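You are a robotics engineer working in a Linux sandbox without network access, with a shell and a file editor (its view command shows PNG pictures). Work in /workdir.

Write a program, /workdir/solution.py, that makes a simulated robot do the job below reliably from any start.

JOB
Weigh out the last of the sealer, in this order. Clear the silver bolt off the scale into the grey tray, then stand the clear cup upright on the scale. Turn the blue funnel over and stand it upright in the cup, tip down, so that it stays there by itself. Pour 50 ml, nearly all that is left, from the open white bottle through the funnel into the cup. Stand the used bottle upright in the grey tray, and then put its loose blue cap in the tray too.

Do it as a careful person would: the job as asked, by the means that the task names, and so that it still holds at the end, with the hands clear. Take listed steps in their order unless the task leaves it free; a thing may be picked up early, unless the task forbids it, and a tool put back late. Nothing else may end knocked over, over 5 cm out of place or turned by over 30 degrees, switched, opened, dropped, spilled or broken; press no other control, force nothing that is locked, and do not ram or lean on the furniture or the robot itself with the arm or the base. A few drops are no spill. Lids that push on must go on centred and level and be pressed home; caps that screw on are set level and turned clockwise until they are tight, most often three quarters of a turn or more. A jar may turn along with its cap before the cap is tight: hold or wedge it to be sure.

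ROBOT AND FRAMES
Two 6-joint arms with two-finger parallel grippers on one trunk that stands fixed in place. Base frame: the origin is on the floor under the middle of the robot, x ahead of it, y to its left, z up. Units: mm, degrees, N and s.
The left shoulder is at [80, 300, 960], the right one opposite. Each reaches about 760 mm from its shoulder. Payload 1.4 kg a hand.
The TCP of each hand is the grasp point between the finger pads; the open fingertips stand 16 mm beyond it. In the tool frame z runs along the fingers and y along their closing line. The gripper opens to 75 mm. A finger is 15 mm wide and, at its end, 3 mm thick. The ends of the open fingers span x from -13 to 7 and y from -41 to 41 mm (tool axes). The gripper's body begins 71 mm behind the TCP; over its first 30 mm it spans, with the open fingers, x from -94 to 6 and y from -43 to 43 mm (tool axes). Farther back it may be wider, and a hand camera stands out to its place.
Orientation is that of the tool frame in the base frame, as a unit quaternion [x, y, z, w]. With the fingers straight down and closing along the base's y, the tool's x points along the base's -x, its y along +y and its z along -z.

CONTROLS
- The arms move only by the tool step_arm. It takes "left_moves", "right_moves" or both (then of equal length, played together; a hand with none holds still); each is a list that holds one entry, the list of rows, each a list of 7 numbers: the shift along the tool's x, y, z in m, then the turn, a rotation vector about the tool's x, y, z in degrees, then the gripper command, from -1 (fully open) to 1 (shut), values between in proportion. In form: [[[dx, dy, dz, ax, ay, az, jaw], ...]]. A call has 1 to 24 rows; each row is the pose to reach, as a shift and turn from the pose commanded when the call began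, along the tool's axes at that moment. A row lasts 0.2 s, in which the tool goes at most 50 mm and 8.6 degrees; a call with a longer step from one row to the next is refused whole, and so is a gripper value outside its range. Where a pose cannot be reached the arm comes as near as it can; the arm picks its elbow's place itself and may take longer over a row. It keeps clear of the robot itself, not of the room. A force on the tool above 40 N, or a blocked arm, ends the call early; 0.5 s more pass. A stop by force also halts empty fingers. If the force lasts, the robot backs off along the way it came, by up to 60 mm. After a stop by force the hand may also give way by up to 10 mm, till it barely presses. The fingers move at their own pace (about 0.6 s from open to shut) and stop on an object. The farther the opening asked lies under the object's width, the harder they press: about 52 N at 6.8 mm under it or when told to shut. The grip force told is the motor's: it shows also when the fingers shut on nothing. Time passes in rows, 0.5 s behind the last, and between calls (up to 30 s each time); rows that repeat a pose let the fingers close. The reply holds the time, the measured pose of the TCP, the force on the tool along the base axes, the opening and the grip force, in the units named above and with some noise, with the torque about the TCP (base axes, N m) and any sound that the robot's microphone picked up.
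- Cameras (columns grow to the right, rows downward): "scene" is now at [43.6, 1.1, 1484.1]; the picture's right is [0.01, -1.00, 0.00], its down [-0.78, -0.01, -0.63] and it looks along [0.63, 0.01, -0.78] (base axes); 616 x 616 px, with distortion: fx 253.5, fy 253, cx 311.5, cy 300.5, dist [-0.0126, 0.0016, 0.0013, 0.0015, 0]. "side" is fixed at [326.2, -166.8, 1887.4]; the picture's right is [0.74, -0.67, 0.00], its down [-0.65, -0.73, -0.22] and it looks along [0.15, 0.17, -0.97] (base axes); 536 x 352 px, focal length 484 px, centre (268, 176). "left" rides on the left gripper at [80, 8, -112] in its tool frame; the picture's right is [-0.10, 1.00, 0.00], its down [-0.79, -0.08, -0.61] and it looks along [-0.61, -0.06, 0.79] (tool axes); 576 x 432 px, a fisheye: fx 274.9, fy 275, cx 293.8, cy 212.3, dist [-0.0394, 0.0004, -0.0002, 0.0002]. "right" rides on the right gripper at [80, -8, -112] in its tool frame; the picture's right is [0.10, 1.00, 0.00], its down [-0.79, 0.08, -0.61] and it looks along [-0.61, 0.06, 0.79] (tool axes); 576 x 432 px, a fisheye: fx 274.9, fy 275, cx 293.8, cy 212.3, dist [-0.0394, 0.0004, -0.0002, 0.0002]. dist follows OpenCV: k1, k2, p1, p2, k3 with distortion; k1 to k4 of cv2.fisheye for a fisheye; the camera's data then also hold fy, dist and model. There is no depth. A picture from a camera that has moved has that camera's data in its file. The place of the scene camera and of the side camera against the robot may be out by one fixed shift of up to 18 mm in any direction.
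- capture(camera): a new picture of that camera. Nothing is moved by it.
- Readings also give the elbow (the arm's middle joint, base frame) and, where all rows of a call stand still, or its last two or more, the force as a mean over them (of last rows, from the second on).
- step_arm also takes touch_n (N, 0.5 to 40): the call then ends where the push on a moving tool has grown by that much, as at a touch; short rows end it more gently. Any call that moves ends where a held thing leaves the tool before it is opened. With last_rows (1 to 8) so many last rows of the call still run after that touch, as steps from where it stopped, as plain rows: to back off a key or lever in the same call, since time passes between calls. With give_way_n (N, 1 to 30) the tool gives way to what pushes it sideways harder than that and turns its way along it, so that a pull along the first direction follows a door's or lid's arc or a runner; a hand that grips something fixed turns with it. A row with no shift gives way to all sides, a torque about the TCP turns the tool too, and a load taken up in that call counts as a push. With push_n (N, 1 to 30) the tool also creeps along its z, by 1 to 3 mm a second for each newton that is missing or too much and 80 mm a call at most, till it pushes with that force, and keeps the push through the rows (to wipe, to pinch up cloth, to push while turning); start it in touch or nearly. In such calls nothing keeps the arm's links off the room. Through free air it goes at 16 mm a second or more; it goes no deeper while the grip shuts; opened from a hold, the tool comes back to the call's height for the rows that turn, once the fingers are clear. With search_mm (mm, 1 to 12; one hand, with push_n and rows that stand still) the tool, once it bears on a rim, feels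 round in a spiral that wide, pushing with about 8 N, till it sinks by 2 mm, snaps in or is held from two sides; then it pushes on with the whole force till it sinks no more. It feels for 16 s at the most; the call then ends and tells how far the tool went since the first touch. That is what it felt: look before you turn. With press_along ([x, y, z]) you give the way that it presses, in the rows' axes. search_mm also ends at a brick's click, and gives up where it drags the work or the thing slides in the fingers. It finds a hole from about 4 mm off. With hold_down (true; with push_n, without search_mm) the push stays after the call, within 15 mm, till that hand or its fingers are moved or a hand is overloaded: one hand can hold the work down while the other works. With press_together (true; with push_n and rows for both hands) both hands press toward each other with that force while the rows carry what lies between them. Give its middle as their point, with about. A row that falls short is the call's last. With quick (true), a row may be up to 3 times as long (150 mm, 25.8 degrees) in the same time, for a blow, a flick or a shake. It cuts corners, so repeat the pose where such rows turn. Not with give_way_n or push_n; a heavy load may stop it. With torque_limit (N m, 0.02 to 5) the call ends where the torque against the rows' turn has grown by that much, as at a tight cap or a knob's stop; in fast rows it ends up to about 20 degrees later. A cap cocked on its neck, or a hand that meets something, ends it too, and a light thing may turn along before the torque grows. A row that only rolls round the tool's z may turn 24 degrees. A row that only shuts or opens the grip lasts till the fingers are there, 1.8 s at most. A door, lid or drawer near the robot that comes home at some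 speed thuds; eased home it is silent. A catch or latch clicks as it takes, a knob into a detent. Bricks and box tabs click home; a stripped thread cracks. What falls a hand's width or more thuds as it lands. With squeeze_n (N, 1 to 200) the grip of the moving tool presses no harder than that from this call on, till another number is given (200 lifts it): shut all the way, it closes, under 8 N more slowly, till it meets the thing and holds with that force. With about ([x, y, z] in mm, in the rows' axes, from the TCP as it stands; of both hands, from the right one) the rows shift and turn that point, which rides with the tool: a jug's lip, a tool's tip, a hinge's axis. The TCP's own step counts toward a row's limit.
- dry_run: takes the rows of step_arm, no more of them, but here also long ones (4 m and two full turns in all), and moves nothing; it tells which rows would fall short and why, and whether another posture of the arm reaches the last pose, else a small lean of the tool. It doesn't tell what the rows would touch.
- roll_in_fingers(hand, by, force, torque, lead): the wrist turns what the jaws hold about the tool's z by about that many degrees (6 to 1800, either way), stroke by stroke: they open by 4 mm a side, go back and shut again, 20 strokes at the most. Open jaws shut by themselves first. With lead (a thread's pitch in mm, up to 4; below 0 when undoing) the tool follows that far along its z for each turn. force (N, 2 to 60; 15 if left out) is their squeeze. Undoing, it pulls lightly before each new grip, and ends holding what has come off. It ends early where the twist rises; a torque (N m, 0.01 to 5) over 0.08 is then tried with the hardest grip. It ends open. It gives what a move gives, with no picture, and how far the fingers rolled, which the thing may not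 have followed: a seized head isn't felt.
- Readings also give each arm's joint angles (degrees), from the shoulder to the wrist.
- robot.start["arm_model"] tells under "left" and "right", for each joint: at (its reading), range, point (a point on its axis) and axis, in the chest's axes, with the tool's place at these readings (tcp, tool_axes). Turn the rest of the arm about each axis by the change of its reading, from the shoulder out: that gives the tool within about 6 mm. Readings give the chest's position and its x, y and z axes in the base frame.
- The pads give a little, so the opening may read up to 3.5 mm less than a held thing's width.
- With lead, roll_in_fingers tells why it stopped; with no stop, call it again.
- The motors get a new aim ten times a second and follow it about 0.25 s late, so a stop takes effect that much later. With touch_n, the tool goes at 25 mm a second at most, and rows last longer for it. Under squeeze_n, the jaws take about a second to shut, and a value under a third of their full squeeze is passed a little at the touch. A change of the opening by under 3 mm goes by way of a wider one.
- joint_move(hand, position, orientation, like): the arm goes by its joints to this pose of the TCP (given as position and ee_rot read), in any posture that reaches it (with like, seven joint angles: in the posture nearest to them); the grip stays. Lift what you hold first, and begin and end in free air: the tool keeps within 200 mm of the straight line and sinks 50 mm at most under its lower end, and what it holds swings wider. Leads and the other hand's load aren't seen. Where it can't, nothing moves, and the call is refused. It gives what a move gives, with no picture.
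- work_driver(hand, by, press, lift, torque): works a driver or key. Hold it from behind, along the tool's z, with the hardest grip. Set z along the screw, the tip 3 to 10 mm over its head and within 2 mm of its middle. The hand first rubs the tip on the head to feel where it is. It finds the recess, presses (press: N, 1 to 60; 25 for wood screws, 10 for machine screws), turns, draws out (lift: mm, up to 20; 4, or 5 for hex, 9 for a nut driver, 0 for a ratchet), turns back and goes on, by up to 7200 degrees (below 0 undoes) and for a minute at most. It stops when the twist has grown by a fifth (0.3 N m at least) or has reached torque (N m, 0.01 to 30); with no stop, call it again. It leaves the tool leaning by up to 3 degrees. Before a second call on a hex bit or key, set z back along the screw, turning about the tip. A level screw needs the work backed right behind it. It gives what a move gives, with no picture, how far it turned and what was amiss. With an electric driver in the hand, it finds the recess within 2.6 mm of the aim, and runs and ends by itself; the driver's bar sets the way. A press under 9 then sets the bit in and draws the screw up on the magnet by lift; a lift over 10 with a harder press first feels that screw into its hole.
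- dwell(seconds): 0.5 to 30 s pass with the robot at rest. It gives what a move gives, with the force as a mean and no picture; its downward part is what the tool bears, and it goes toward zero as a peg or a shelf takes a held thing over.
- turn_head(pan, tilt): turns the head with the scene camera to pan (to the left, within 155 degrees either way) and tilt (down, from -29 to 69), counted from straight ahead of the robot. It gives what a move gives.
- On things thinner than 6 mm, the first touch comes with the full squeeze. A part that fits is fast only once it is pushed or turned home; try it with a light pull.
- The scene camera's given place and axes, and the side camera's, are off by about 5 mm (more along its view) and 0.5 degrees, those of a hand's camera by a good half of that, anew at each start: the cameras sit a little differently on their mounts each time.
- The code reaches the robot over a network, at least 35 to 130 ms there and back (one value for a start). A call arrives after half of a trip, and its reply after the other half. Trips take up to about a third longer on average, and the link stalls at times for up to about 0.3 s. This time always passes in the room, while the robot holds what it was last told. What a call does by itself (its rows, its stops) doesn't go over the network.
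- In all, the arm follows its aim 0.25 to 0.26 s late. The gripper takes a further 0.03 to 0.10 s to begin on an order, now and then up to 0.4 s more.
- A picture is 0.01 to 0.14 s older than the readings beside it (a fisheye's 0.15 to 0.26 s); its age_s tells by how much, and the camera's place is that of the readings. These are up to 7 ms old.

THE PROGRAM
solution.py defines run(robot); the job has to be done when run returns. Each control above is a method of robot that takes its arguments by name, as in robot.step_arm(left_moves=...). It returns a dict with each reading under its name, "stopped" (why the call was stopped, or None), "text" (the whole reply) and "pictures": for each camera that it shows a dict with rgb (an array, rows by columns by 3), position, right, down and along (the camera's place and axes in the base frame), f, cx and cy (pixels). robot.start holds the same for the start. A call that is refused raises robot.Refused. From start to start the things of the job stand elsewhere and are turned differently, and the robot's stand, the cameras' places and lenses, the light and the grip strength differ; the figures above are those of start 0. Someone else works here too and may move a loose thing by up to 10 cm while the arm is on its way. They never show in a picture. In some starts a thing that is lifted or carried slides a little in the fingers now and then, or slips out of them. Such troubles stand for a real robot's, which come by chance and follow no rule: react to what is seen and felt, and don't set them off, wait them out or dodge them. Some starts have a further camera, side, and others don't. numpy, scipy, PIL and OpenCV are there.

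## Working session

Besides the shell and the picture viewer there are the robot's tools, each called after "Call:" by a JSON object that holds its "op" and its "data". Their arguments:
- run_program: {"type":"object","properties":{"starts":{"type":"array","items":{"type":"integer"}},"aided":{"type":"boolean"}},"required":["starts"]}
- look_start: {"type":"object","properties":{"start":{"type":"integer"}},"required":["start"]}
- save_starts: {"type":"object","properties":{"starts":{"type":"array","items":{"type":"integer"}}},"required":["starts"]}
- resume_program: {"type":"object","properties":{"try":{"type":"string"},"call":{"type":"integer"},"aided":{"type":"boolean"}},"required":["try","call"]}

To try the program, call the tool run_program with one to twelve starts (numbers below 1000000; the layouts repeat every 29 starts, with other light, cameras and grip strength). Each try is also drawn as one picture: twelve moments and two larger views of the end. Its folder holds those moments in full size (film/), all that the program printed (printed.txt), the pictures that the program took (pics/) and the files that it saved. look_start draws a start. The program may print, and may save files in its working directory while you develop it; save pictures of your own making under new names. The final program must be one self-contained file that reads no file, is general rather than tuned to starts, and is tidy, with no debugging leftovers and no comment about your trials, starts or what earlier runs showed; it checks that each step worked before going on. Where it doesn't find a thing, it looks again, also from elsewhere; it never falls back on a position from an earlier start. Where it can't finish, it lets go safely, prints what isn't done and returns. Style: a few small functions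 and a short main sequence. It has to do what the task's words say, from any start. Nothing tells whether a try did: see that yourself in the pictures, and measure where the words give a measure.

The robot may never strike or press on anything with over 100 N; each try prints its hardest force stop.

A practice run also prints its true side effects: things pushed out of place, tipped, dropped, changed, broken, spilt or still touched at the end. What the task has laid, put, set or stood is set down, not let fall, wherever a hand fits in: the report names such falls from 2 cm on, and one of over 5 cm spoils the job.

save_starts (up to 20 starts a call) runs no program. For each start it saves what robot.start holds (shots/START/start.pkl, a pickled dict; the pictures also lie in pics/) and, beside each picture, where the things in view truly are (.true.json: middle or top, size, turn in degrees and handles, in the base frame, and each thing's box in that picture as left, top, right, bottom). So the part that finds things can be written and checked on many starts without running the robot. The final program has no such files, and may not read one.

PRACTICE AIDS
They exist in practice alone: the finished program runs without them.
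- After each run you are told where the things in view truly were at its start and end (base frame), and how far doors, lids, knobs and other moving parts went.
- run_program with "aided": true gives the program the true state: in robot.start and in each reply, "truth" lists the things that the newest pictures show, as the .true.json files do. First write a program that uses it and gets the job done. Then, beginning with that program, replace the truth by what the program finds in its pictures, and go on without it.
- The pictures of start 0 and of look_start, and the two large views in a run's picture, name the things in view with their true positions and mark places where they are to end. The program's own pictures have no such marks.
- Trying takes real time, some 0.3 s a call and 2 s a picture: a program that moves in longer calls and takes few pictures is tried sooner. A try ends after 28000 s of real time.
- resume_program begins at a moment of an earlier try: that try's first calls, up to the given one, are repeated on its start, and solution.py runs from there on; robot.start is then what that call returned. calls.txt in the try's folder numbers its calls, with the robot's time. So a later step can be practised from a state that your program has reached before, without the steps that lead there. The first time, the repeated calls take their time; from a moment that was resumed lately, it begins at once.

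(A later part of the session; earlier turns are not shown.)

```bash
cd /workdir/dev; ls -la; wc -l p*.py
```

```text
total 393864
drwxr-xr-x 5 agent agent      4096 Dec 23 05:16 .
drwxr-xr-x 7 agent agent      4096 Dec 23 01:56 ..
-rw-r--r-- 1 agent agent      2144 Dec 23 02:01 Ts4.pkl
-rw-r--r-- 1 agent agent    869426 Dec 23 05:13 a.png
-rw-r--r-- 1 agent agent       891 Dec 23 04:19 b1.py
-rw-r--r-- 1 agent agent      4599 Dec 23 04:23 b2.py
-rw-r--r-- 1 agent agent  59886241 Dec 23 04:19 boltviews.pkl
-rw-r--r-- 1 agent agent       643 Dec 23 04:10 build.py
-rw-r--r-- 1 agent agent  67118983 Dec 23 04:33 bv_10.33.pkl
-rw-r--r-- 1 agent agent  69113960 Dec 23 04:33 bv_10.40.pkl
-rw-r--r-- 1 agent agent      1334 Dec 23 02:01 c1.py
-rw-r--r-- 1 agent agent      3061 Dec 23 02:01 c2.py
-rw-r--r-- 1 agent agent      1256 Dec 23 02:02 c3.py
-rw-r--r-- 1 agent agent      1812 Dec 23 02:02 c4.py
-rw-r--r-- 1 agent agent      6343 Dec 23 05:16 d_log.py
drwxr-xr-x 2 agent agent      4096 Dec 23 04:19 ds
-rw-r--r-- 1 agent agent      1028 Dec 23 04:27 dsl.py
-rw-r--r-- 1 agent agent      1313 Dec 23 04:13 e1.py
-rw-r--r-- 1 agent agent       552 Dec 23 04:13 e2.py
-rw-r--r-- 1 agent agent    148615 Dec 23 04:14 e3.pkl
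-rw-r--r-- 1 agent agent      1838 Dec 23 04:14 e3.py
-rw-r--r-- 1 agent agent       424 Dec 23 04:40 ed.py
-rw-r--r-- 1 agent agent      1636 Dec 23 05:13 ev.py
-rw-r--r-- 1 agent agent       688 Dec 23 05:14 f1.py
-rw-r--r-- 1 agent agent      1143 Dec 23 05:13 fv.py
-rw-r--r-- 1 agent agent       672 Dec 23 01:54 geo.py
-rw-r--r-- 1 agent agent      1163 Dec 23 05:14 j1.py
-rw-r--r-- 1 agent agent      1358 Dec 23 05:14 j2.py
-rw-r--r-- 1 agent agent       738 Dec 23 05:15 j3.py
-rw-r--r-- 1 agent agent       892 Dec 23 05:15 j4.py
-rw-r--r-- 1 agent agent      1490 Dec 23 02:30 k1.py
-rw-r--r-- 1 agent agent      1068 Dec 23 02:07 k2.py
-rw-r--r-- 1 agent agent      2275 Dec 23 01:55 kin.py
-rw-r--r-- 1 agent agent      3296 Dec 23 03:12 m2.py
-rw-r--r-- 1 agent agent       723 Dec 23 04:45 m3.py
-rw-r--r-- 1 agent agent    497893 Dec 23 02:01 masks.pkl
-rw-r--r-- 1 agent agent      2898 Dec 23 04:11 mkds.py
-rw-r--r-- 1 agent agent      3835 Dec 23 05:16 mock.py
-rw-r--r-- 1 agent agent      1068 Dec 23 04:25 o1
-rw-r--r-- 1 agent agent      1417 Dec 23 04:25 o2
drwxr-xr-x 2 agent agent      4096 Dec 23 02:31 old1
drwxr-xr-x 2 agent agent      4096 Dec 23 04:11 old2
-rw-r--r-- 1 agent agent       314 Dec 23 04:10 ov.py
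-rw-r--r-- 1 agent agent      4836 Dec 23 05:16 p1_geometry.py
-rw-r--r-- 1 agent agent      7328 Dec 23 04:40 p2_things.py
-rw-r--r-- 1 agent agent     14428 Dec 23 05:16 p3_vision.py
-rw-r--r-- 1 agent agent     10338 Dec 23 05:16 p4_arm.py
-rw-r--r-- 1 agent agent      8983 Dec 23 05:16 p5_look.py
-rw-r--r-- 1 agent agent     16784 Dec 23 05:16 p6_task.py
-rw-r--r-- 1 agent agent   3189632 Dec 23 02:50 patches.pkl
-rw-r--r-- 1 agent agent       686 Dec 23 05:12 pv.py
-rw-r--r-- 1 agent agent       682 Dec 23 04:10 q.py
-rw-r--r-- 1 agent agent       594 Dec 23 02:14 r1.py
-rw-r--r-- 1 agent agent       425 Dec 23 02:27 r2.py
-rw-r--r-- 1 agent agent      1436 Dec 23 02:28 r3.py
-rw-r--r-- 1 agent agent       807 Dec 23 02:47 r4.py
-rw-r--r-- 1 agent agent       898 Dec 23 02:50 r5.py
-rw-r--r-- 1 agent agent      2813 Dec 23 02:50 r6.py
-rw-r--r-- 1 agent agent       212 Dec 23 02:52 r7.py
-rw-r--r-- 1 agent agent       730 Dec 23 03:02 r8.py
-rw-r--r-- 1 agent agent   3593516 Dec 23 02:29 rect6.pkl
-rw-r--r-- 1 agent agent      1249 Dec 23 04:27 rp.py
-rw-r--r-- 1 agent agent      1350 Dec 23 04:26 s1.py
-rw-r--r-- 1 agent agent      1651 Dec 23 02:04 t1.py
-rw-r--r-- 1 agent agent       468 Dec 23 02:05 t2.py
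-rw-r--r-- 1 agent agent      2309 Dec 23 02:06 t3.py
-rw-r--r-- 1 agent agent       282 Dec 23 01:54 tr.py
-rw-r--r-- 1 agent agent      6273 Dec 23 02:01 v0.py
-rw-r--r-- 1 agent agent       766 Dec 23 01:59 view.py
-rw-r--r-- 1 agent agent 121786074 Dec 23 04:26 views.pkl
-rw-r--r-- 1 agent agent  34865802 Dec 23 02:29 views6.pkl
-rw-r--r-- 1 agent agent  41837611 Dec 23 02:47 views7.pkl
-rw-r--r-- 1 agent agent      1480 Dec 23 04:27 w1.py
-rw-r--r-- 1 agent agent       856 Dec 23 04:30 w2.py
-rw-r--r-- 1 agent agent       565 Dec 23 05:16 w3.py
-rw-r--r-- 1 agent agent       577 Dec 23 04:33 w4.py
-rw-r--r-- 1 agent agent       796 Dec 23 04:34 w5.py
-rw-r--r-- 1 agent agent       902 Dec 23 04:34 w6.py
-rw-r--r-- 1 agent agent       790 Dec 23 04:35 w7.py
-rw-r--r-- 1 agent agent       535 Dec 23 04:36 w8.py
-rw-r--r-- 1 agent agent       683 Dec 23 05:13 w9.py
-rw-r--r-- 1 agent agent      1543 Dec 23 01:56 x1.py
-rw-r--r-- 1 agent agent      1157 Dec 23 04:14 x_collect.py
-rw-r--r-- 1 agent agent       953 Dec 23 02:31 x_pour.py
-rw-r--r-- 1 agent agent       432 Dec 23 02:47 x_spill.py
-rw-r--r-- 1 agent agent      2075 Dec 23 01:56 xbase.py
  128 p1_geometry.py
  151 p2_things.py
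  262 p3_vision.py
  202 p4_arm.py
  176 p5_look.py
  393 p6_task.py
   11 pv.py
 1323 total
```

```bash
cd /workdir/dev; cat p1_*.py p2_*.py
```

```text
"""Weigh out 50 ml of sealer: clear the scale, set up cup and funnel, pour, tidy up.

Things are found by fitting their outlines to the edges in the pictures. Poses are 4 x 4 matrices; units are mm and
degrees.
"""
from collections import namedtuple
from contextlib import suppress
from functools import lru_cache
from itertools import product

import cv2
import numpy as np
from scipy.linalg import block_diag
from scipy.spatial import cKDTree
from scipy.spatial.transform import Rotation

BENCH = 800.0
UP = np.array([0.0, 0.0, 1.0])


class Trouble(Exception):
    """A step could not be done."""


# ---------------------------------------------------------------- poses and arm geometry

def turn(axis, degrees):
    c, s = np.cos(np.radians(degrees)), np.sin(np.radians(degrees))
    return np.array({"x": [[1, 0, 0], [0, c, -s], [0, s, c]], "y": [[c, 0, s], [0, 1, 0], [-s, 0, c]],
                     "z": [[c, -s, 0], [s, c, 0], [0, 0, 1]]}[axis])


def pose(place=(0, 0, 0), axes=np.eye(3)):
    T = np.eye(4)
    T[:3, :3], T[:3, 3] = axes, place
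    return T


def inv(T):
    return pose(-T[:3, 3] @ T[:3, :3], T[:3, :3].T)


def put(T, points):
    return np.asarray(points, float) @ T[:3, :3].T + T[:3, 3]


def moved(T, shift, spin=(0, 0, 0)):
    """T shifted, and turned about its own origin, along the base axes."""
    return pose(T[:3, 3] + shift, Rotation.from_rotvec(spin, degrees=True).as_matrix() @ T[:3, :3])


def between(A, B):
    """The shift and the spin that move A to B."""
    return B[:3, 3] - A[:3, 3], Rotation.from_matrix(B[:3, :3] @ A[:3, :3].T).as_rotvec(degrees=True)


def spread(mm, degrees):
    """Covariance of a pose that is uncertain by so much along and about the base axes."""
    return np.diag(np.r_[np.ones(3) * mm, np.ones(3) * degrees].clip(1e-3) ** 2)


def square(reach, step):
    """Level shifts on a grid."""
    return np.array(list(product(*[np.arange(-reach, reach + .1, step)] * 2, [0])))


def size(v):
    return np.linalg.norm(v, axis=-1)


def bearing(v):
    return np.degrees(np.arctan2(v[1], v[0]))


def tilt(T):
    return np.degrees(np.arccos(np.clip(T[2, 2], -1, 1)))


def aim(heading, pitch, roll=0.0):
    """Tool axes with the fingers toward heading and pitch degrees below level."""
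    return turn("z", heading) @ turn("y", 90 + pitch) @ turn("z", roll)


UPPER_ARM, FOREARM, ELBOW_BEND, WRIST = 264.0, 252.3, 13.76, 74.0
WRIST_TO_TCP = np.array([44.0, 0.0, 166.5])
LIMITS = np.array([[-140, -88, 24, -88, -88, -118], [140, 118, 175, 88, 88, 118]])
FRICTION = np.array([.25, .65, .42, .4, .35, .33])  # degrees by which a joint trails its command


def forward(q):
    """Tool pose, wrist and elbow of an arm at joint angles q, from its shoulder."""
    swing = turn("z", q[0])
    elbow = swing @ ([20, 0, 0] + UPPER_ARM * turn("y", q[1]) @ UP)
    wrist = elbow + FOREARM * swing @ turn("y", q[1] + q[2] - ELBOW_BEND) @ UP
    link = swing @ turn("y", q[1] + q[2] + q[3])
    axes = link @ turn("x", q[4]) @ turn("z", q[5])
    return pose(wrist + WRIST * link @ UP + axes @ WRIST_TO_TCP, axes), wrist, elbow


def inverse(T):
    """Joint angles for tool pose T; the elbow comes out just past its limit where T is too far off."""
    w = put(T, -WRIST_TO_TCP)
    M = turn("z", -bearing(w)) @ T[:3, :3]
    pitch = (np.arctan2(M[0, 2], M[2, 2]) + 1) % (2 * np.pi) - 1
    out, up = size(w[:2]) - 20 - WRIST * np.sin(pitch), w[2] - WRIST * np.cos(pitch)
    bend = np.arccos(np.clip((out ** 2 + up ** 2 - UPPER_ARM ** 2 - FOREARM ** 2) / (2 * UPPER_ARM * FOREARM), -1, .985))
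    lean = np.arctan2(out, up) - np.arctan2(FOREARM * np.sin(bend), UPPER_ARM + FOREARM * np.cos(bend))
    q = np.degrees([0, lean, bend, pitch - lean - bend, -np.arcsin(M[1, 2].clip(-1, 1)), np.arctan2(M[1, 0], M[1, 1])])
    return q + [bearing(w), 0, ELBOW_BEND, -ELBOW_BEND, 0, 0]


def loft(*sections):
    """Points on a solid that runs through rectangles (z, x from, x to, y from, y to)."""
    cuts = np.vstack([np.linspace(a, b, int(abs(a[0] - b[0]) / 17) + 2) for a, b in zip(sections, sections[1:])])
    return np.array([(x, y, z) for z, x0, x1, y0, y1 in cuts for x in np.linspace(x0, x1, int((x1 - x0) / 25) + 2)
                     for y in np.linspace(y0, y1, int((y1 - y0) / 25) + 2)])


FINGER = loft((15, -10, 7, 0, 3), (-15, -32, 7, 0, 6), (-50, -62, 7, 2, 24), (-68, -78, 7, 2, 24))
HAND_BODY = [loft((-66, -94, 7, -45, 45), (-101, -94, 7, -45, 45)), loft((-101, -76, -12, -32, 32), (-200, -76, -12, -32, 32)),
             loft((-112, -12, 70, -12, 12), (-128, -12, 70, -12, 12)), loft((-104, 70, 100, -18, 18), (-134, 70, 100, -18, 18))]


def hand_parts(gap):
    """Two fingers, gripper body, wrist, camera stalk and camera, as points in the tool frame."""
    finger = FINGER + [0, gap / 2, 0]
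    return [finger, finger * [1, -1, 1]] + HAND_BODY


# ---------------------------------------------------------------- shapes of the things

# Kinds of edge: weights of the steps in brightness and in blueness toward the inside; 1 if either sign will do.
BLUE, NOT_BLUE, DARK, FAINT, ANY = (-.03, .15, 0), (.03, -.15, 0), (-.3, 0, 0), (-.8, 0, 0), (.4, 0, 1)


def edge(corners, kind, step=4.0):
    """Rows of point, direction and kind along a line through corners that has the inside on its left."""
    corners = np.asarray(corners, float)
    run = np.r_[0, np.cumsum(size(np.diff(corners, axis=0)))]
    at = np.linspace(0, run[-1], int(run[-1] / step) + 2)
    at = (at[1:] + at[:-1]) / 2
    here, ahead = (np.array([np.interp(s, run, c) for c in corners.T]).T for s in (at, at + .01))
    return np.c_[here, (ahead - here) * 100, np.tile(kind, (len(at), 1))]


def ring(radius, height, kind, middle=(0, 0)):
    a = np.linspace(0, 2 * np.pi, 73)
    return edge(np.c_[middle[0] + radius * np.cos(a), middle[1] + radius * np.sin(a), height + 0 * a], kind)


def frame(width, length, radius, height, kind, middle=(0, 0)):
    corners = [(middle[0] + sx * (width / 2 - radius) + radius * np.cos(a),
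                middle[1] + sy * (length / 2 - radius) + radius * np.sin(a), height)
               for k, (sx, sy) in enumerate([(1, 1), (-1, 1), (-1, -1), (1, -1)])
               for a in np.radians(90 * k + np.linspace(0, 90, 7))]
    return edge(corners + corners[:1], kind, 7.0)


def facing(rows, eye):
    """How far eye lies on the outer side of each piece of a level edge."""
    return np.cross(eye - rows[:, :3], rows[:, 3:6])[:, 2]


class Thing:
    """A thing at pose T, with its origin under its middle and its z upward when it stands."""

    def __init__(self, name, height, marks):
        self.name, self.height, self.marks = name, height, list(marks)
        self.T, self.lost = None, True

    def outline(self, eye, T):
        """The edges that it would show at T to a camera at eye."""
        rows = np.vstack(self.marks + self.silhouette(put(inv(T), eye)))
        return np.c_[put(T, rows[:, :3]), rows[:, 3:6] @ T[:3, :3].T, rows[:, 6:]]

    def distance(self, points):
        """How far points lie outside it."""
        p = put(inv(self.T), points)
        beside, beyond = self.beside(p), np.maximum(-p[..., 2], p[..., 2] - self.height)
        return np.hypot(beside.clip(0), beyond.clip(0)) + np.maximum(beside, beyond).clip(None, 0)


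class Box(Thing):
    def __init__(self, name, extent, marks=(), hollow=False):
        super().__init__(name, extent[2], marks)
        self.half, self.hollow = np.array(extent[:2]) / 2, hollow

    def beside(self, p):
        d = (abs(p[..., :2]) - self.half).max(-1)
        return abs(d + 2) - 2 if self.hollow else d

    def silhouette(self, eye):
        if not self.hollow:
            return []
        foot, rim, brim = (frame(*(2 * self.half - inset), 8, z, kind)
                           for inset, z, kind in ((1, 0, DARK), (0, self.height, DARK), (2, self.height, ANY)))
        return [foot[facing(foot, eye) > 0], rim[facing(rim, eye) < 0], brim[facing(brim, eye) > 60]]


class Round(Thing):
    """A solid of revolution with a profile of (radius, height); bands are rings seen on its near side only."""

    def __init__(self, name, profile, kind, marks=(), bands=()):
        super().__init__(name, profile[-1][1], marks)
        self.profile = np.array([(0, 0), *profile, (0, self.height)], float)
        self.kind, self.bands = kind, bands
        self.rings = [ring(r, h, kind) for r, h in profile]
        self.skin = np.vstack([ring(self.radius(h), h, kind)[::3, :3] for h in np.linspace(0, self.height, 9)])

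    def radius(self, height):
        return np.interp(height, self.profile[1:-1, 1], self.profile[1:-1, 0])

    def beside(self, p):
        return size(p[..., :2]) - self.radius(p[..., 2])

    def silhouette(self, eye):
        rows = [b[facing(b, eye) > .2 * size(eye[:2])] for b in self.bands]
        (r, h), (dr, dh) = self.profile[:-1].T, np.diff(self.profile, axis=0).T
        level = dh * r + dr * (eye[2] - h)
        for i, rim in enumerate(self.rings):
            toward = rim[:, :2] @ eye[:2] / r[i + 1]
            below, above = dh[i] * toward > level[i], dh[i + 1] * toward > level[i + 1]
            if dr[i] * dh[i + 1] > dh[i] * dr[i + 1]:
                rows += [rim[above & ~below], rim[below & ~above] * np.repeat([1, -1, 1], 3)]
            if abs(level[i]) < dh[i] * size(eye[:2]):
                for sign in (1, -1):
                    a = np.arctan2(eye[1], eye[0]) + sign * np.arccos(level[i] / (dh[i] * size(eye[:2])))
                    rows.append(edge([(s * np.cos(a), s * np.sin(a), z) for s, z in self.profile[i:i + 2][::sign]], self.kind))
        return rows


DISPLAY, BUTTON, LOGO = (0, -85.6), (55, -86), frame(42, 7, 1, 18, ANY, (0, 92))
TAB = [(58, -10.5, 1), (72, -10.5, 1), (77, -5.5, 1), (77, 5.5, 1), (72, 10.5, 1), (58, 10.5, 1)]
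scale = Box("scale", (170, 220, 18), [frame(169, 219, 20, 18, ANY), frame(60, 23.5, 1, 18, ANY, DISPLAY), ring(9, 20, DARK, BUTTON)])
digits = Box("digits", (0, 0, 0), [frame(50, 19, 1, 18, ANY, DISPLAY)])
button = Round("button", [(9, 0), (9, 21)], DARK)
tray = Box("tray", (200, 150, 45), hollow=True)
bolt = Round("bolt", [(9.3, 0), (9.3, 7), (5, 7.1), (5, 58)], FAINT)
cup = Round("cup", [(25.5, 0), (33.8, 70)], FAINT)
cap = Round("cap", [(16.7, 0), (16.7, 16)], BLUE)
funnel = Round("funnel", [(57.3, 0), (57.3, 6.2), (8.2, 71), (5.2, 125)], BLUE, [edge(TAB, (*BLUE[:2], 1), 3.0)])
bottle = Round("bottle", [(30, 0), (33, 4), (33, 116), (14.5, 149), (14.5, 168)], ANY, [ring(12.3, 168, DARK)],
               [ring(33, 83.3, BLUE), ring(33, 95, NOT_BLUE), ring(16.5, 147.5, BLUE), ring(15, 152, NOT_BLUE)])

THINGS = [scale, tray, funnel, bottle, cap, cup, bolt]
# Space to keep out of, for the machines along the back of the bench, with its place from the scale.
MACHINES = {Box("spindle", (400, 1600, 140)): (365, 0, 0), Box("clamp", (400, 40, 135)): (295, -347, 0),
            Box("mould", (400, 600, 260)): (390, -420, 0)}
FINGER_EDGE = np.array([(8, 54.7, -41.6), (8, 43.5, -14.6), (8, 38.8, 12.8), (8, 37.5, 12.8), (-6.5, 37.5, 14.6),
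                        (-30, 38, -14.6), (-50.5, 39.3, -39.6)])
open_fingers = Box("fingers", (0, 0, 0), [edge(FINGER_EDGE, DARK, 2), edge(FINGER_EDGE[::-1] * [1, -1, 1], DARK, 2)])


def known():
    return [thing for thing in THINGS if thing.T is not None]


def middle(thing):
    return put(thing.T, UP * thing.height / 2)


def on_top(box, place, margin=0):
    return (abs(put(inv(box.T), place)[:2]) < box.half - margin).all()


def rests(thing, box):
    """Whether a thing is on the scale, or in the tray."""
    return isinstance(thing, Round) and on_top(box, middle(thing)) and put(thing.T, thing.skin)[:, 2].min() < BENCH + 30


def floor_at(place):
    """Height of what a thing at place would rest on."""
    return BENCH + max([0] + [z for box, z in ((scale, 18), (tray, 2.5)) if box.T is not None and on_top(box, place)])


def resting(thing, place, yaw):
    """Pose of a thing at rest at place: the bolt lies, the others stand."""
    T = pose((*place[:2], BENCH if thing in (scale, tray) else floor_at((*place[:2], BENCH))), turn("z", yaw))
    return T @ pose((-29, 0, 8.5), turn("y", 90)) if thing is bolt else T
```

```bash
cd /workdir/dev; cat p3_*.py p4_*.py
```

```text
# ---------------------------------------------------------------- fitting outlines to pictures

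class View:
    """A picture, with its camera at pose T (x right, y down, z ahead)."""

    def __init__(self, picture):
        self.lens, self.rgb = picture, picture["rgb"].astype(np.float32)
        axes = Rotation.from_matrix(np.array([picture["right"], picture["down"], picture["along"]]).T)
        self.T = pose(picture["position"], axes.as_matrix())
        red, green, blue = np.moveaxis(self.rgb * 200 / np.percentile(self.rgb[::4, ::4], 85, axis=(0, 1)).clip(1), 2, 0)
        self.tones = np.dstack([(red + green + blue) / 3, blue - red]).astype(np.float32)
        self.sharp, self.soft = (np.dstack(np.gradient(cv2.GaussianBlur(self.tones, (0, 0), s), axis=(1, 0))) * k
                                 for s, k in ((.9, 1), (1.8, 1.6)))
        v, u = np.indices(self.rgb.shape[:2])
        self.open = np.pad(np.hypot(u - picture["cx"], v - picture["cy"])[3:-3, 3:-3] < 289, 3).astype(np.uint8)
        self.glare = cv2.erode((self.rgb.min(2) > 245).astype(np.uint8), np.ones((5, 5)))

    def pixels(self, points, T=None):
        c = self.lens
        x, y, z = np.moveaxis(put(inv(self.T if T is None else T), points), -1, 0)
        if c["model"] == "fisheye":
            r = np.hypot(x, y) + 1e-9
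            angle = np.arctan2(r, z)
            k = angle * np.polyval([*c["dist"][::-1], 1], np.minimum(angle ** 2, 3)) / r
            x, y = x * k, y * k
        else:
            k1, k2, p1, p2, _ = c["dist"]
            x, y = (x / z.clip(1)).clip(-3, 3), (y / z.clip(1)).clip(-3, 3)
            r = x * x + y * y
            k = 1 + k1 * r + k2 * r * r + 2 * p1 * y + 2 * p2 * x
            x, y = x * k + p2 * r, y * k + p1 * r
        return np.stack([c["cx"] + c["f"] * x, c["cy"] + c["fy"] * y], -1) - .5

    def cover(self, image, points):
        """Blank the part of an image that a convex solid covers."""
        if (put(inv(self.T), points)[:, 2] > -30).all():
            hull = cv2.convexHull(self.pixels(points).round().astype(np.int32))
            cv2.fillConvexPoly(image, hull, 0)
            cv2.polylines(image, [hull], True, 0, 5)

    def trace(self, rows):
        """Pixels of outline rows and their normals toward the inside."""
        uv = self.pixels(rows[:, :3])
        du, dv = (self.pixels(rows[:, :3] + rows[:, 3:6]) - uv).T
        return uv, np.c_[dv, -du] / (np.hypot(du, dv)[:, None] + 1e-9)

    def edges(self, slopes, uv, normals, rows):
        """At pixels uv (any number for each row): the step across the outline, and how well it fits (-1 to 1)."""
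        g = sample(slopes, uv)
        gu, gv = g[..., 0] * rows[:, 6] + g[..., 1] * rows[:, 7], g[..., 2] * rows[:, 6] + g[..., 3] * rows[:, 7]
        across, along = gu * normals[:, 0] + gv * normals[:, 1], gu * normals[:, 1] - gv * normals[:, 0]
        across = np.where(rows[:, 8] > 0, abs(across), across)
        return across, (across.clip(0) ** 2 - along ** 2 * (.5 + rows[:, 8] / 2)) / (gu ** 2 + gv ** 2 + 1) * sample(self.open, uv)


def sample(image, uv):
    return cv2.remap(image, uv.astype(np.float32), None, cv2.INTER_LINEAR)


def in_sight(view, thing):
    """The rows of a thing's outline that are in the picture and hidden by nothing, and their share of all."""
    rows = thing.outline(view.T[:3, 3], thing.T)
    uv = view.pixels(rows[None, :, :3])
    seen = (sample(view.open, uv) > sample(view.glare, uv) * (thing is cup))[0]
    back = view.T[:3, 3] - rows[:, :3]
    far = size(back)
    for other in set(known()) - {bolt} - ({thing} & {tray, cup}):
        nearest = ((middle(other) - rows[:, :3]) * back).sum(1) / far
        along = (nearest + np.linspace(-100, 100, 67 if other is tray else 23)[:, None]).clip(8, far)
        seen &= other.distance(rows[:, :3] + (along / far)[..., None] * back).min(0) > (-3 if other is thing else 0)
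    return rows[seen], seen.mean()


def nearest_edges(view, rows, reach):
    """For each row: its pixel, its normal, how far along that the likeliest edge lies, and that edge's weight."""
    uv, normals = view.trace(rows)
    s = np.arange(-np.ceil(2.5 * reach), np.ceil(2.5 * reach) + .1, .5)
    step, fit = view.edges(view.sharp, uv + s[:, None, None] * normals, normals, rows)
    peaks = (step[1:-1] > step[:-2]) & (step[1:-1] >= step[2:])
    weight = peaks * fit[1:-1].clip(0) * np.exp(-.5 * (s[1:-1, None] / reach) ** 2)
    k, i = (weight * step[1:-1].clip(0) ** .2).argmax(0), np.arange(len(rows))
    a, b, c = step[(k - 1).clip(0), i], step[k + 1, i], step[(k + 3).clip(0, len(s) - 1), i]
    return uv, normals, s[k + 1] + .5 * np.clip((a - c) / np.minimum(a - 2 * b + c, -1e-6), -1, 1), weight[k, i]


def adjust(views, things, free, reaches=(4, 3, 2, 2, 1.5, 1, 1), expected=()):
    """Move the views and things in free, each with its covariance, till the outlines lie on edges.

    Returns the covariance that each is left with.
    """
    expected = {**{x: x.T for x in free}, **dict(expected)}
    stiff = block_diag(*map(np.linalg.inv, free.values()))
    for reach in reaches:
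        A, b = stiff.copy(), stiff @ np.concatenate([np.r_[between(x.T, expected[x])] for x in free])
        for view, thing in product(views, things):
            rows, _ = in_sight(view, thing)
            if not len(rows):
                continue
            uv, normals, off, weight = nearest_edges(view, rows, reach)
            push = np.stack([((view.pixels(rows[:, :3] + .1 * e) - uv) * normals).sum(1) * 10 for e in np.eye(3)], 1)
            J = np.hstack([((x is thing) - (x is view)) * np.c_[push, np.radians(np.cross(rows[:, :3] - x.T[:3, 3], push))]
                           for x in free])
            weight *= size(np.diff(uv, axis=0, append=uv[:1])).clip(0, 4) / (16 * reach ** 2)
            A += J.T * weight @ J
            b += J.T * weight @ off
        for x, change in zip(free, np.linalg.solve(A, b).reshape(-1, 2, 3)):
            x.T = moved(x.T, *change)
    return {x: np.linalg.inv(A)[6 * k:6 * k + 6, 6 * k:6 * k + 6] for k, x in enumerate(free)}


def align(view, things, doubt):
    """Find the pose of a camera, known up to the covariance doubt, by trying many and closing in on the best."""
    rows = np.vstack([in_sight(view, thing)[0] for thing in things])
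    if len(rows) < 30:
        return
    worth, rows, guess = len(rows) / 4, rows[::len(rows) // 150 + 1], view.T
    uv, normals = view.trace(rows)
    root, chance = np.linalg.cholesky(doubt).T, np.random.default_rng(0)
    flow = np.array([view.pixels(rows[:, :3], moved(guess, *change.reshape(2, 3) / 4)) - uv for change in root]) * 4
    kept = np.zeros((100, 6))
    for scatter, each in ((1.4, int(np.clip(flow.var() * 5, 20, 300))), (.4, 40), (.15, 20), (.06, 10)):
        tried = (kept + scatter * chance.normal(size=(each, 100, 6))).reshape(-1, 6)
        fit = view.edges(view.soft, uv + np.tensordot(tried, flow, 1), normals, rows)[1].mean(1)
        kept = tried[np.argsort((tried ** 2).sum(1) / 2 - worth * fit)[:100]]
    view.T = moved(guess, *(kept[0] @ root).reshape(2, 3))
    adjust([view], things, {view: doubt}, (4, 3, 2, 1.5), {view: guess})


def support(views, thing):
    """How well pictures bear out the visible outline of a thing (0 to 1), and how much of it they show in all."""
    fit = shown = 1e-9
    for view in views:
        rows, share = in_sight(view, thing)
        if share:
            fit, shown = fit + share * nearest_edges(view, rows, 1.3)[3].mean(), shown + share
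    return fit / shown, shown


def scan(view, thing, poses, shifts):
    """The likeliest few poses of a thing among poses with shifts."""
    found = []
    for T in poses:
        rows = thing.outline(view.T[:3, 3], T)
        rows = rows[::len(rows) // 60 + 1]
        fit = view.edges(view.soft, view.pixels(rows[:, :3] + shifts[:, None]), view.trace(rows)[1], rows)[1].mean(1)
        found.append((fit.max(), moved(T, shifts[fit.argmax()])))
    return [T for _, T in sorted(found, key=lambda x: -x[0])[:5]]


SLIDING = spread((10, 10, 0), (0, 0, 15))


def best_fit(views, thing, poses, doubt=SLIDING):
    """Fit a thing from each of poses, leave it at the best, and tell how well that is borne out."""
    tried = []
    for thing.T in poses:
        adjust(views, [thing], {thing: doubt}, (4, 3, 2, 1.5, 1))
        fit, shown = support(views, thing)
        tried.append((fit * min(shown / .5, 1), thing.T))
    fit, thing.T = max(tried, key=lambda x: x[0])
    return fit


# ---------------------------------------------------------------- the bolt, too shiny to have a clear outline

def detail(view):
    """A map of the picture: up to 1 where it has fine detail, down to -1 where it is calm, 0 at the other things."""
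    tone = 200 * np.log(view.tones[..., 0] + 60)
    fine = cv2.GaussianBlur(abs(cv2.GaussianBlur(tone, (0, 0), .7) - cv2.GaussianBlur(tone, (0, 0), 1.8)), (0, 0), 1.3)
    grain = 3 * np.percentile(fine[view.open > 0], 35) + .6
    image = ((fine ** 2 - grain ** 2) / (fine ** 2 + grain ** 2) * view.open).astype(np.float32)
    for thing in set(known()) - {bolt}:
        if isinstance(thing, Round):
            solids = [np.vstack([thing.skin] + [rows[:, :3] for rows in thing.marks])]
        else:
            foot, top = (frame(*2 * thing.half, 14, z, ANY) for z in (0, thing.height))
            rows = np.vstack([top, foot[facing(foot, put(inv(thing.T), view.T[:3, 3])) > 0]])
            solids = [[row[:3] - 4 * row[3:6], row[:3] + 4 * row[3:6]] for row in rows]
            solids += [rows[:, :3] for rows in (*scale.marks[1:], LOGO) if thing is scale]
        for solid in solids:
            view.cover(image, put(thing.T, solid))
    return image


def bolt_probes(view, T):
    """Points on the outline of the bolt at T, and around it and its mirror image: nine along each side and each end."""
    ray, axis = view.T[:3, 3] - put(T, UP * 29), T[:3, 2]
    pixel, ray = size(ray) / view.lens["f"], ray / size(ray)
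    broadside, end_on = size(np.cross(ray, axis)), abs(ray @ axis)
    side = np.cross(ray, axis) / broadside
    rim = [(z * axis, way, np.interp((z - 7) * broadside, (4 * end_on, 9 * end_on + 3), (9, 5)))
           for way in (side, -side) for z in np.linspace(3, 56, 9)]
    rim += [(z * axis + w * radius * side, sign * np.cross(side, ray), radius * end_on * np.sqrt(1 - w * w))
            for z, sign, radius in ((57, 1, 4), (0, -1, 8.5)) for w in np.linspace(-.8, .8, 9)]
    return T[:3, 3] + [point + (radius + beyond * pixel) * way + UP * sunk * min(way[2], 0)
                       for beyond, sunk in ((-1, 0), (6, 12)) for point, way, radius in rim]


def fit_bolt(views, places):
    """Leave the bolt at its likeliest pose near any of places, and tell how clearly the best picture shows it."""
    images = [detail(view) for view in views]

    def likeliest(place, yaw, shifts):
        T, fits = resting(bolt, place, yaw), []
        for view, image in zip(views, images):
            on, around = sample(image, view.pixels(bolt_probes(view, T) + shifts[:, None])).reshape(-1, 2, 4, 9).swapaxes(0, 1)
            contrast = (on - around - .3 * abs(on + around)).mean(2)
            fits.append(contrast @ (.12, .12, .08, .08) + .1 * contrast[:, :2].min(1))
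        middles = put(T, UP * 29) + shifts
        total = np.dot([250 / size(view.T[:3, 3] - T[:3, 3]) for view in views], fits)
        total += 0 if bolt.lost else .08 * np.exp(-(size(middles - middle(bolt)) / 15) ** 2)
        total -= np.any([box.distance(middles) < 25 for box in MACHINES], 0)
        return total.max(), middles[total.argmax()], yaw, np.max(fits, 0)[total.argmax()]

    rough = sorted((likeliest(place, yaw, square(24, 4)) for place in places for yaw in range(0, 180, 15)), key=lambda x: -x[0])
    _, place, yaw, fit = max((likeliest(place, yaw + end + by, square(6, 1)) for _, place, yaw, _ in rough[:3]
                              for end in (0, 180) for by in range(-9, 10, 3)), key=lambda x: x[0])
    bolt.T = resting(bolt, place, yaw)
    return fit


# ---------------------------------------------------------------- reading the scale

# The digits and the g of the scale's display, each as one stroke through points xy of a 10 by 10 grid.
SIGNS = ["40 11 13 05 28 39 59 88 96 93 81 50 30", "10 90 50 59 49 17", "17 18 49 59 88 87 85 22 00 90",
         "17 18 39 69 98 74 45 84 92 81 60 40 11 02", "70 89 79 03 02 92", "99 29 05 35 75 94 91 50 30 11 01",
         "88 69 49 28 17 03 21 40 60 81 93 94 65 35 13", "09 99 54 30",
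         "45 16 18 39 69 88 96 55 24 02 11 40 60 91 93 84 55", "11 30 50 81 94 96 88 69 39 28 06 15 24 64 85",
         "11 20 70 91 93 99 59 29 18 06 14 33 63 95"]


def strokes(image):
    """An image with its shading and glare evened out."""
    fine = image - cv2.GaussianBlur(image, (0, 0), 6)
    return fine / np.sqrt(cv2.GaussianBlur(fine ** 2, (0, 0), 18) + .02 * fine.var() + 1e-9)


@lru_cache(None)
def display_image(grams, blur):
    """What the display shows for a weight, at 3 pixels to the mm."""
    number = [(int(digit), 12.1 * k, 0) for k, digit in enumerate(str(grams))]
    image = np.zeros((252, 648), np.float32)
    for sign, x, y in number + [(10, 12.1 * len(number) + 6.4, -4.2)]:
        stroke = np.array([list(point) for point in SIGNS[sign].split()], float) * (.94, 1.49) + (x, y)
        stroke = (stroke - (6.05 * len(number) + 7.4, 4.6)) * (.93 if grams > 99 else 1)
        cv2.polylines(image, [(stroke * (12, -12) + (324, 126)).round().astype(np.int32)], False, -1, 28)
    return strokes(cv2.GaussianBlur(cv2.resize(image, None, None, .25, .25, cv2.INTER_AREA), (0, 0), blur))


def read_display(view):
    """The weight that the scale shows in a picture, or None where that is not legible."""
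    digits.T = scale.T
    if in_sight(view, digits)[1] < 1:
        return None
    y, x = np.mgrid[14:-14:-1 / 3, -31:31:1 / 3]
    uv = view.pixels(put(scale.T, np.dstack([x, y, 0 * x]) + (*DISPLAY, scale.height)))
    patch = strokes(cv2.remap(view.tones[..., 0], uv.astype(np.float32), None, cv2.INTER_CUBIC))
    *_, (rival, _), (fit, grams) = sorted((max(cv2.matchTemplate(patch, display_image(grams, blur), cv2.TM_CCOEFF_NORMED).max()
                                               for blur in (2.2, 3.2, 4.5)), grams) for grams in range(130))
    print("read", grams, round(float(fit), 3), round(float(fit - rival), 3))
    return grams if fit > max(.74, rival + .008) else None

# ---------------------------------------------------------------- an arm

class Arm:
    """Poses given to it are true ones. They differ from its readings by a bias, which its camera keeps track of:
    the offsets of the six joints, then the shift and the spin of the shoulder."""

    def __init__(self, robot, side):
        self.robot, self.side, self.other = robot, side, None
        self.base = np.add(robot.start["chest position"], [*robot.start["arm_model"][side]["point"][0][:2], 0])
        self.held, self.grip, self.width, self.opening = None, None, 0.0, 75.0
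        self.bias, self.shoulder = np.zeros(12), pose(self.base)
        self.doubt = np.diag([1, 1, 1.5, 3, 3, 3, 14, 14, 8, .5, .5, .1]) ** 2
        self.note(robot.start)
        self.told, self.trim, self.seen_at = self.reading, np.zeros(6), self.q
        self.mount = inv(self.reading) @ View(robot.start["pictures"][side]).T

    def posed(self, q, bias):
        return moved(pose(self.base), bias[6:9], bias[9:]) @ forward(q + bias[:6])[0]

    def joints(self, T):
        return inverse(inv(self.shoulder) @ T) - self.bias[:6]

    @property
    def target(self):
        return self.posed(inverse(pose(-self.base) @ self.told) - self.trim, self.bias)

    def note(self, reply):
        self.reading = pose(reply[self.side + "_position"], Rotation.from_quat(reply[self.side + "_ee_rot"]).as_matrix())
        self.q, self.gap = inverse(pose(-self.base) @ self.reading), reply[self.side + "_finger_gap"]
        self.update()

    def update(self):
        self.T = self.posed(self.q, self.bias)
        self.cloud = cKDTree(np.vstack(self.parts(self.T, self.gap)))
        if self.held:
            self.held.T = self.T @ inv(self.grip)

    def sway(self):
        """How the pose of the camera changes with each part of the bias."""
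        return np.array([np.r_[between(self.T @ self.mount, self.posed(self.q, self.bias + e) @ self.mount)] for e in np.eye(12) / 10]).T * 10

    def learn(self, view, left_over):
        """Correct the bias by the pose that was found for the camera, with the covariance left_over."""
        for _ in range(3):
            H = self.sway()
            gain = self.doubt @ H.T @ np.linalg.inv(H @ self.doubt @ H.T)
            self.bias = self.bias + gain @ np.r_[between(self.T @ self.mount, view.T)]
            self.shoulder = moved(pose(self.base), self.bias[6:9], self.bias[9:])
            self.update()
        self.doubt = self.doubt - gain @ (H @ self.doubt @ H.T - left_over) @ gain.T

    def heading(self, place):
        return bearing(place - self.base)

    def slack(self, T):
        """Degrees that the joints have to spare at T."""
        q = self.joints(T)
        return min((q - LIMITS[0]).min(), (LIMITS[1] - q).min())

    def parts(self, T, gap):
        """The hand's parts, the wrist and the forearm at T, each as points."""
        wrist, elbow = put(self.shoulder, forward(self.joints(T) + self.bias[:6])[1:])
        ball = np.vstack([np.eye(3), -np.eye(3)]) * 44
        links = [np.vstack([p + ball for p in np.linspace(wrist, end, n)]) for end, n in ((put(T, -WRIST_TO_TCP), 2), (elbow, 6))]
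        return [put(T, part) for part in hand_parts(gap)] + links

    def room(self, T, gap, load=None, ignore=(), landing=False):
        """Least distance from the arm at T, with its load (thing, grip), to anything else."""
        parts = self.parts(T, gap)
        low = np.vstack(parts[:2] + ([put(T @ inv(load[1]), load[0].skin)] if load else []))
        points = np.vstack([low] + parts[2:])
        leeway = 20 * landing * (np.arange(len(points)) < len(low))
        room = min((points[:, 2] - BENCH + leeway).min(), 60)
        button.T = scale.T @ pose((*BUTTON, 0))
        for thing in {*known(), *MACHINES, button} - {*ignore, load and load[0]}:
            room = min(room, (thing.distance(points) + leeway * (thing is scale)).min())
        if self.other not in ignore:
            room = min(room, self.other.cloud.query(points, distance_upper_bound=110)[0].min() - 50)
        return room

    def commands(self, poses):
        """What to command for poses: each joint is led by its friction in the way that it goes."""
        qs = [self.joints(T) for T in poses]
        for q, step in zip(qs, np.gradient(qs, axis=0) if qs[1:] else [0]):
            lack = (FRICTION - np.sign(step) * self.trim).clip(0, FRICTION)
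            self.trim = self.trim + np.clip(3 * step, -lack, lack)
            yield pose(self.base) @ forward((q + self.trim).clip(*LIMITS))[0]

    def play(self, poses, **options):
        """Go through poses, one a row."""
        for first in range(0, len(poses), 24):
            commands = list(self.commands(poses[first:first + 24]))
            steps = [between(np.eye(4), inv(self.told) @ T) for T in commands]
            rows = [np.r_[shift / 1000, spin, 1 - self.opening / 37.5].tolist() for shift, spin in steps]
            reply = self.robot.step_arm(**{self.side + "_moves": [rows]}, **options)
            self.note(reply)
            self.told = commands[-1]
            short = (size(between(self.reading, self.told)) > (12, 4)).any()
            if reply["stopped"] or "out of reach" in reply["text"]:
                self.told, self.trim = self.reading, np.zeros(6)
                if reply["stopped"] or short:
                    raise Trouble(f"the {self.side} arm stopped: {reply['stopped'] or 'out of reach'}")
            self.check_grip()

    def check_grip(self):
        if self.held and self.gap < .5 * self.width:
            thing, self.held = self.held, None
            thing.T, thing.lost = resting(thing, middle(thing), 0), True
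            raise Trouble(f"the {thing.name} slipped out of the {self.side} hand")

    def follow(self, poses, speed):
        """Go along closely spaced poses at up to speed mm a row, easing in and out."""
        steps = [between(a, b) for a, b in zip(poses, poses[1:])]
        run = np.cumsum([0] + [max(size(shift) / speed, size(spin) / min(6.5, speed / 3), 1e-6) for shift, spin in steps])
        pace = np.minimum(np.arange(1, run[-1] + 3) / 3, 1)
        pace = np.cumsum(np.minimum(pace, pace[::-1]))
        at = np.interp(pace / pace[-1] * run[-1], run, np.arange(len(run))).clip(0, len(steps) - 1e-6)
        self.play([moved(poses[int(k)], *(k % 1) * np.array(steps[int(k)])) for k in at])

    def glide(self, T, speed=15):
        self.follow([self.target, T], speed)

    def settle(self, T, within=1.5):
        """Go to T and take up the sag and friction of the joints."""
        self.glide(T)
        for _ in range(4):
            if size(between(self.T, T)[0]) < within:
                return
            miss = self.joints(T) - self.q
            lead = np.maximum(np.sign(miss) * (self.trim + miss), .6 * FRICTION).clip(0, 2.5)
            self.trim = np.where(abs(miss) > .08, np.sign(miss) * lead, self.trim)
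            self.play([T])

    def route(self, T, ignore):
        """The lowest clear way to T, straight in the joints between a rise and a descent."""
        load, ends = self.held and (self.held, self.grip), [self.target, T]
        ways, rooms = [], [self.room(E, self.gap, load, ignore) for E in ends]
        for level in np.arange(0, 320, 30) + min(E[2, 3] for E in ends):
            raised = [moved(E, UP * max(0, level - E[2, 3])) for E in ends]
            qs = [self.joints(E).clip(*LIMITS) for E in (ends[0], *raised, T)]
            way = [self.posed(q, self.bias) for a, b in zip(qs, qs[1:])
                   for q in np.linspace(a, b, int(abs(a - b).max() / 2.5) + 2)[1:]]
            wanted = [min(25, *(room - 3 + size(between(W, E)[0]) / 5 for E, room in zip(ends, rooms))) for W in way]
            tight = min(self.room(W, self.gap, load, ignore) - room for W, room in zip(way, wanted))
            ways.append((tight, [ends[0], *way]))
            if tight >= 0:
                break
        tight, way = max(ways, key=lambda x: x[0])
        if tight < -15:
            raise Trouble(f"no clear way for the {self.side} arm")
        return way

    def travel(self, T, ignore=()):
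        way = self.route(T, ignore)
        self.trim = self.trim.clip(-FRICTION, FRICTION)
        self.follow(way, 25 if self.held else 33)

    def open(self, opening):
        self.held, self.opening = None, opening
        self.play([self.target])

    def draw_back(self):
        """Lift the hand clear; an empty one first opens and backs off."""
        if not self.held:
            self.open(min(max(self.opening, self.gap + 25), 75))
        if self.T[2, 3] < 1050:
            T = moved(self.T if self.held else backed(self.T, 45), UP * 10)
            self.follow([self.target, T, moved(T, UP * 50)], 10)

    def close_on(self, thing, widths, squeeze):
        """Grip a thing, which has to leave an opening within widths."""
        self.opening = 0.0
        self.play([self.target], squeeze_n=squeeze)
        self.note(self.robot.dwell(seconds=.5))
        if not widths[0] <= self.gap <= widths[1]:
            thing.lost = thing is not self.other.held
            raise Trouble(f"the {self.side} hand missed the {thing.name}")
        self.held, self.grip, self.width = thing, inv(thing.T) @ self.T, self.gap

    def view(self):
        """A picture from its camera. The bias has grown less certain with the way that the joints have gone."""
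        self.note(self.robot.dwell(seconds=.5))
        self.check_grip()
        view = View(self.robot.capture(camera=self.side)["pictures"][self.side])
        way, self.seen_at = min(.15 + abs(self.q - self.seen_at).max() / 60, 1), self.q
        self.doubt = self.doubt + np.diag(np.repeat([.2, .5, 2, 0], 3) * way) ** 2
        view.T, view.doubt = self.T @ self.mount, self.sway() @ self.doubt @ self.sway().T
        return view

    def calibrate(self, view):
        """Find how the camera sits on the hand, from the open fingers in its picture."""
        open_fingers.T = self.T
        adjust([view], [open_fingers], {view: spread(2, .3)}, (5, 4, 3, 2, 1.5, 1.5))
        self.mount = inv(self.T) @ view.T

    def unveil(self, view):
        """Leave the two arms out of this hand's picture."""
        for part in self.parts(self.T, self.gap)[:4] + self.other.parts(self.other.T, self.other.gap):
            view.cover(view.open, part)
        return view
```

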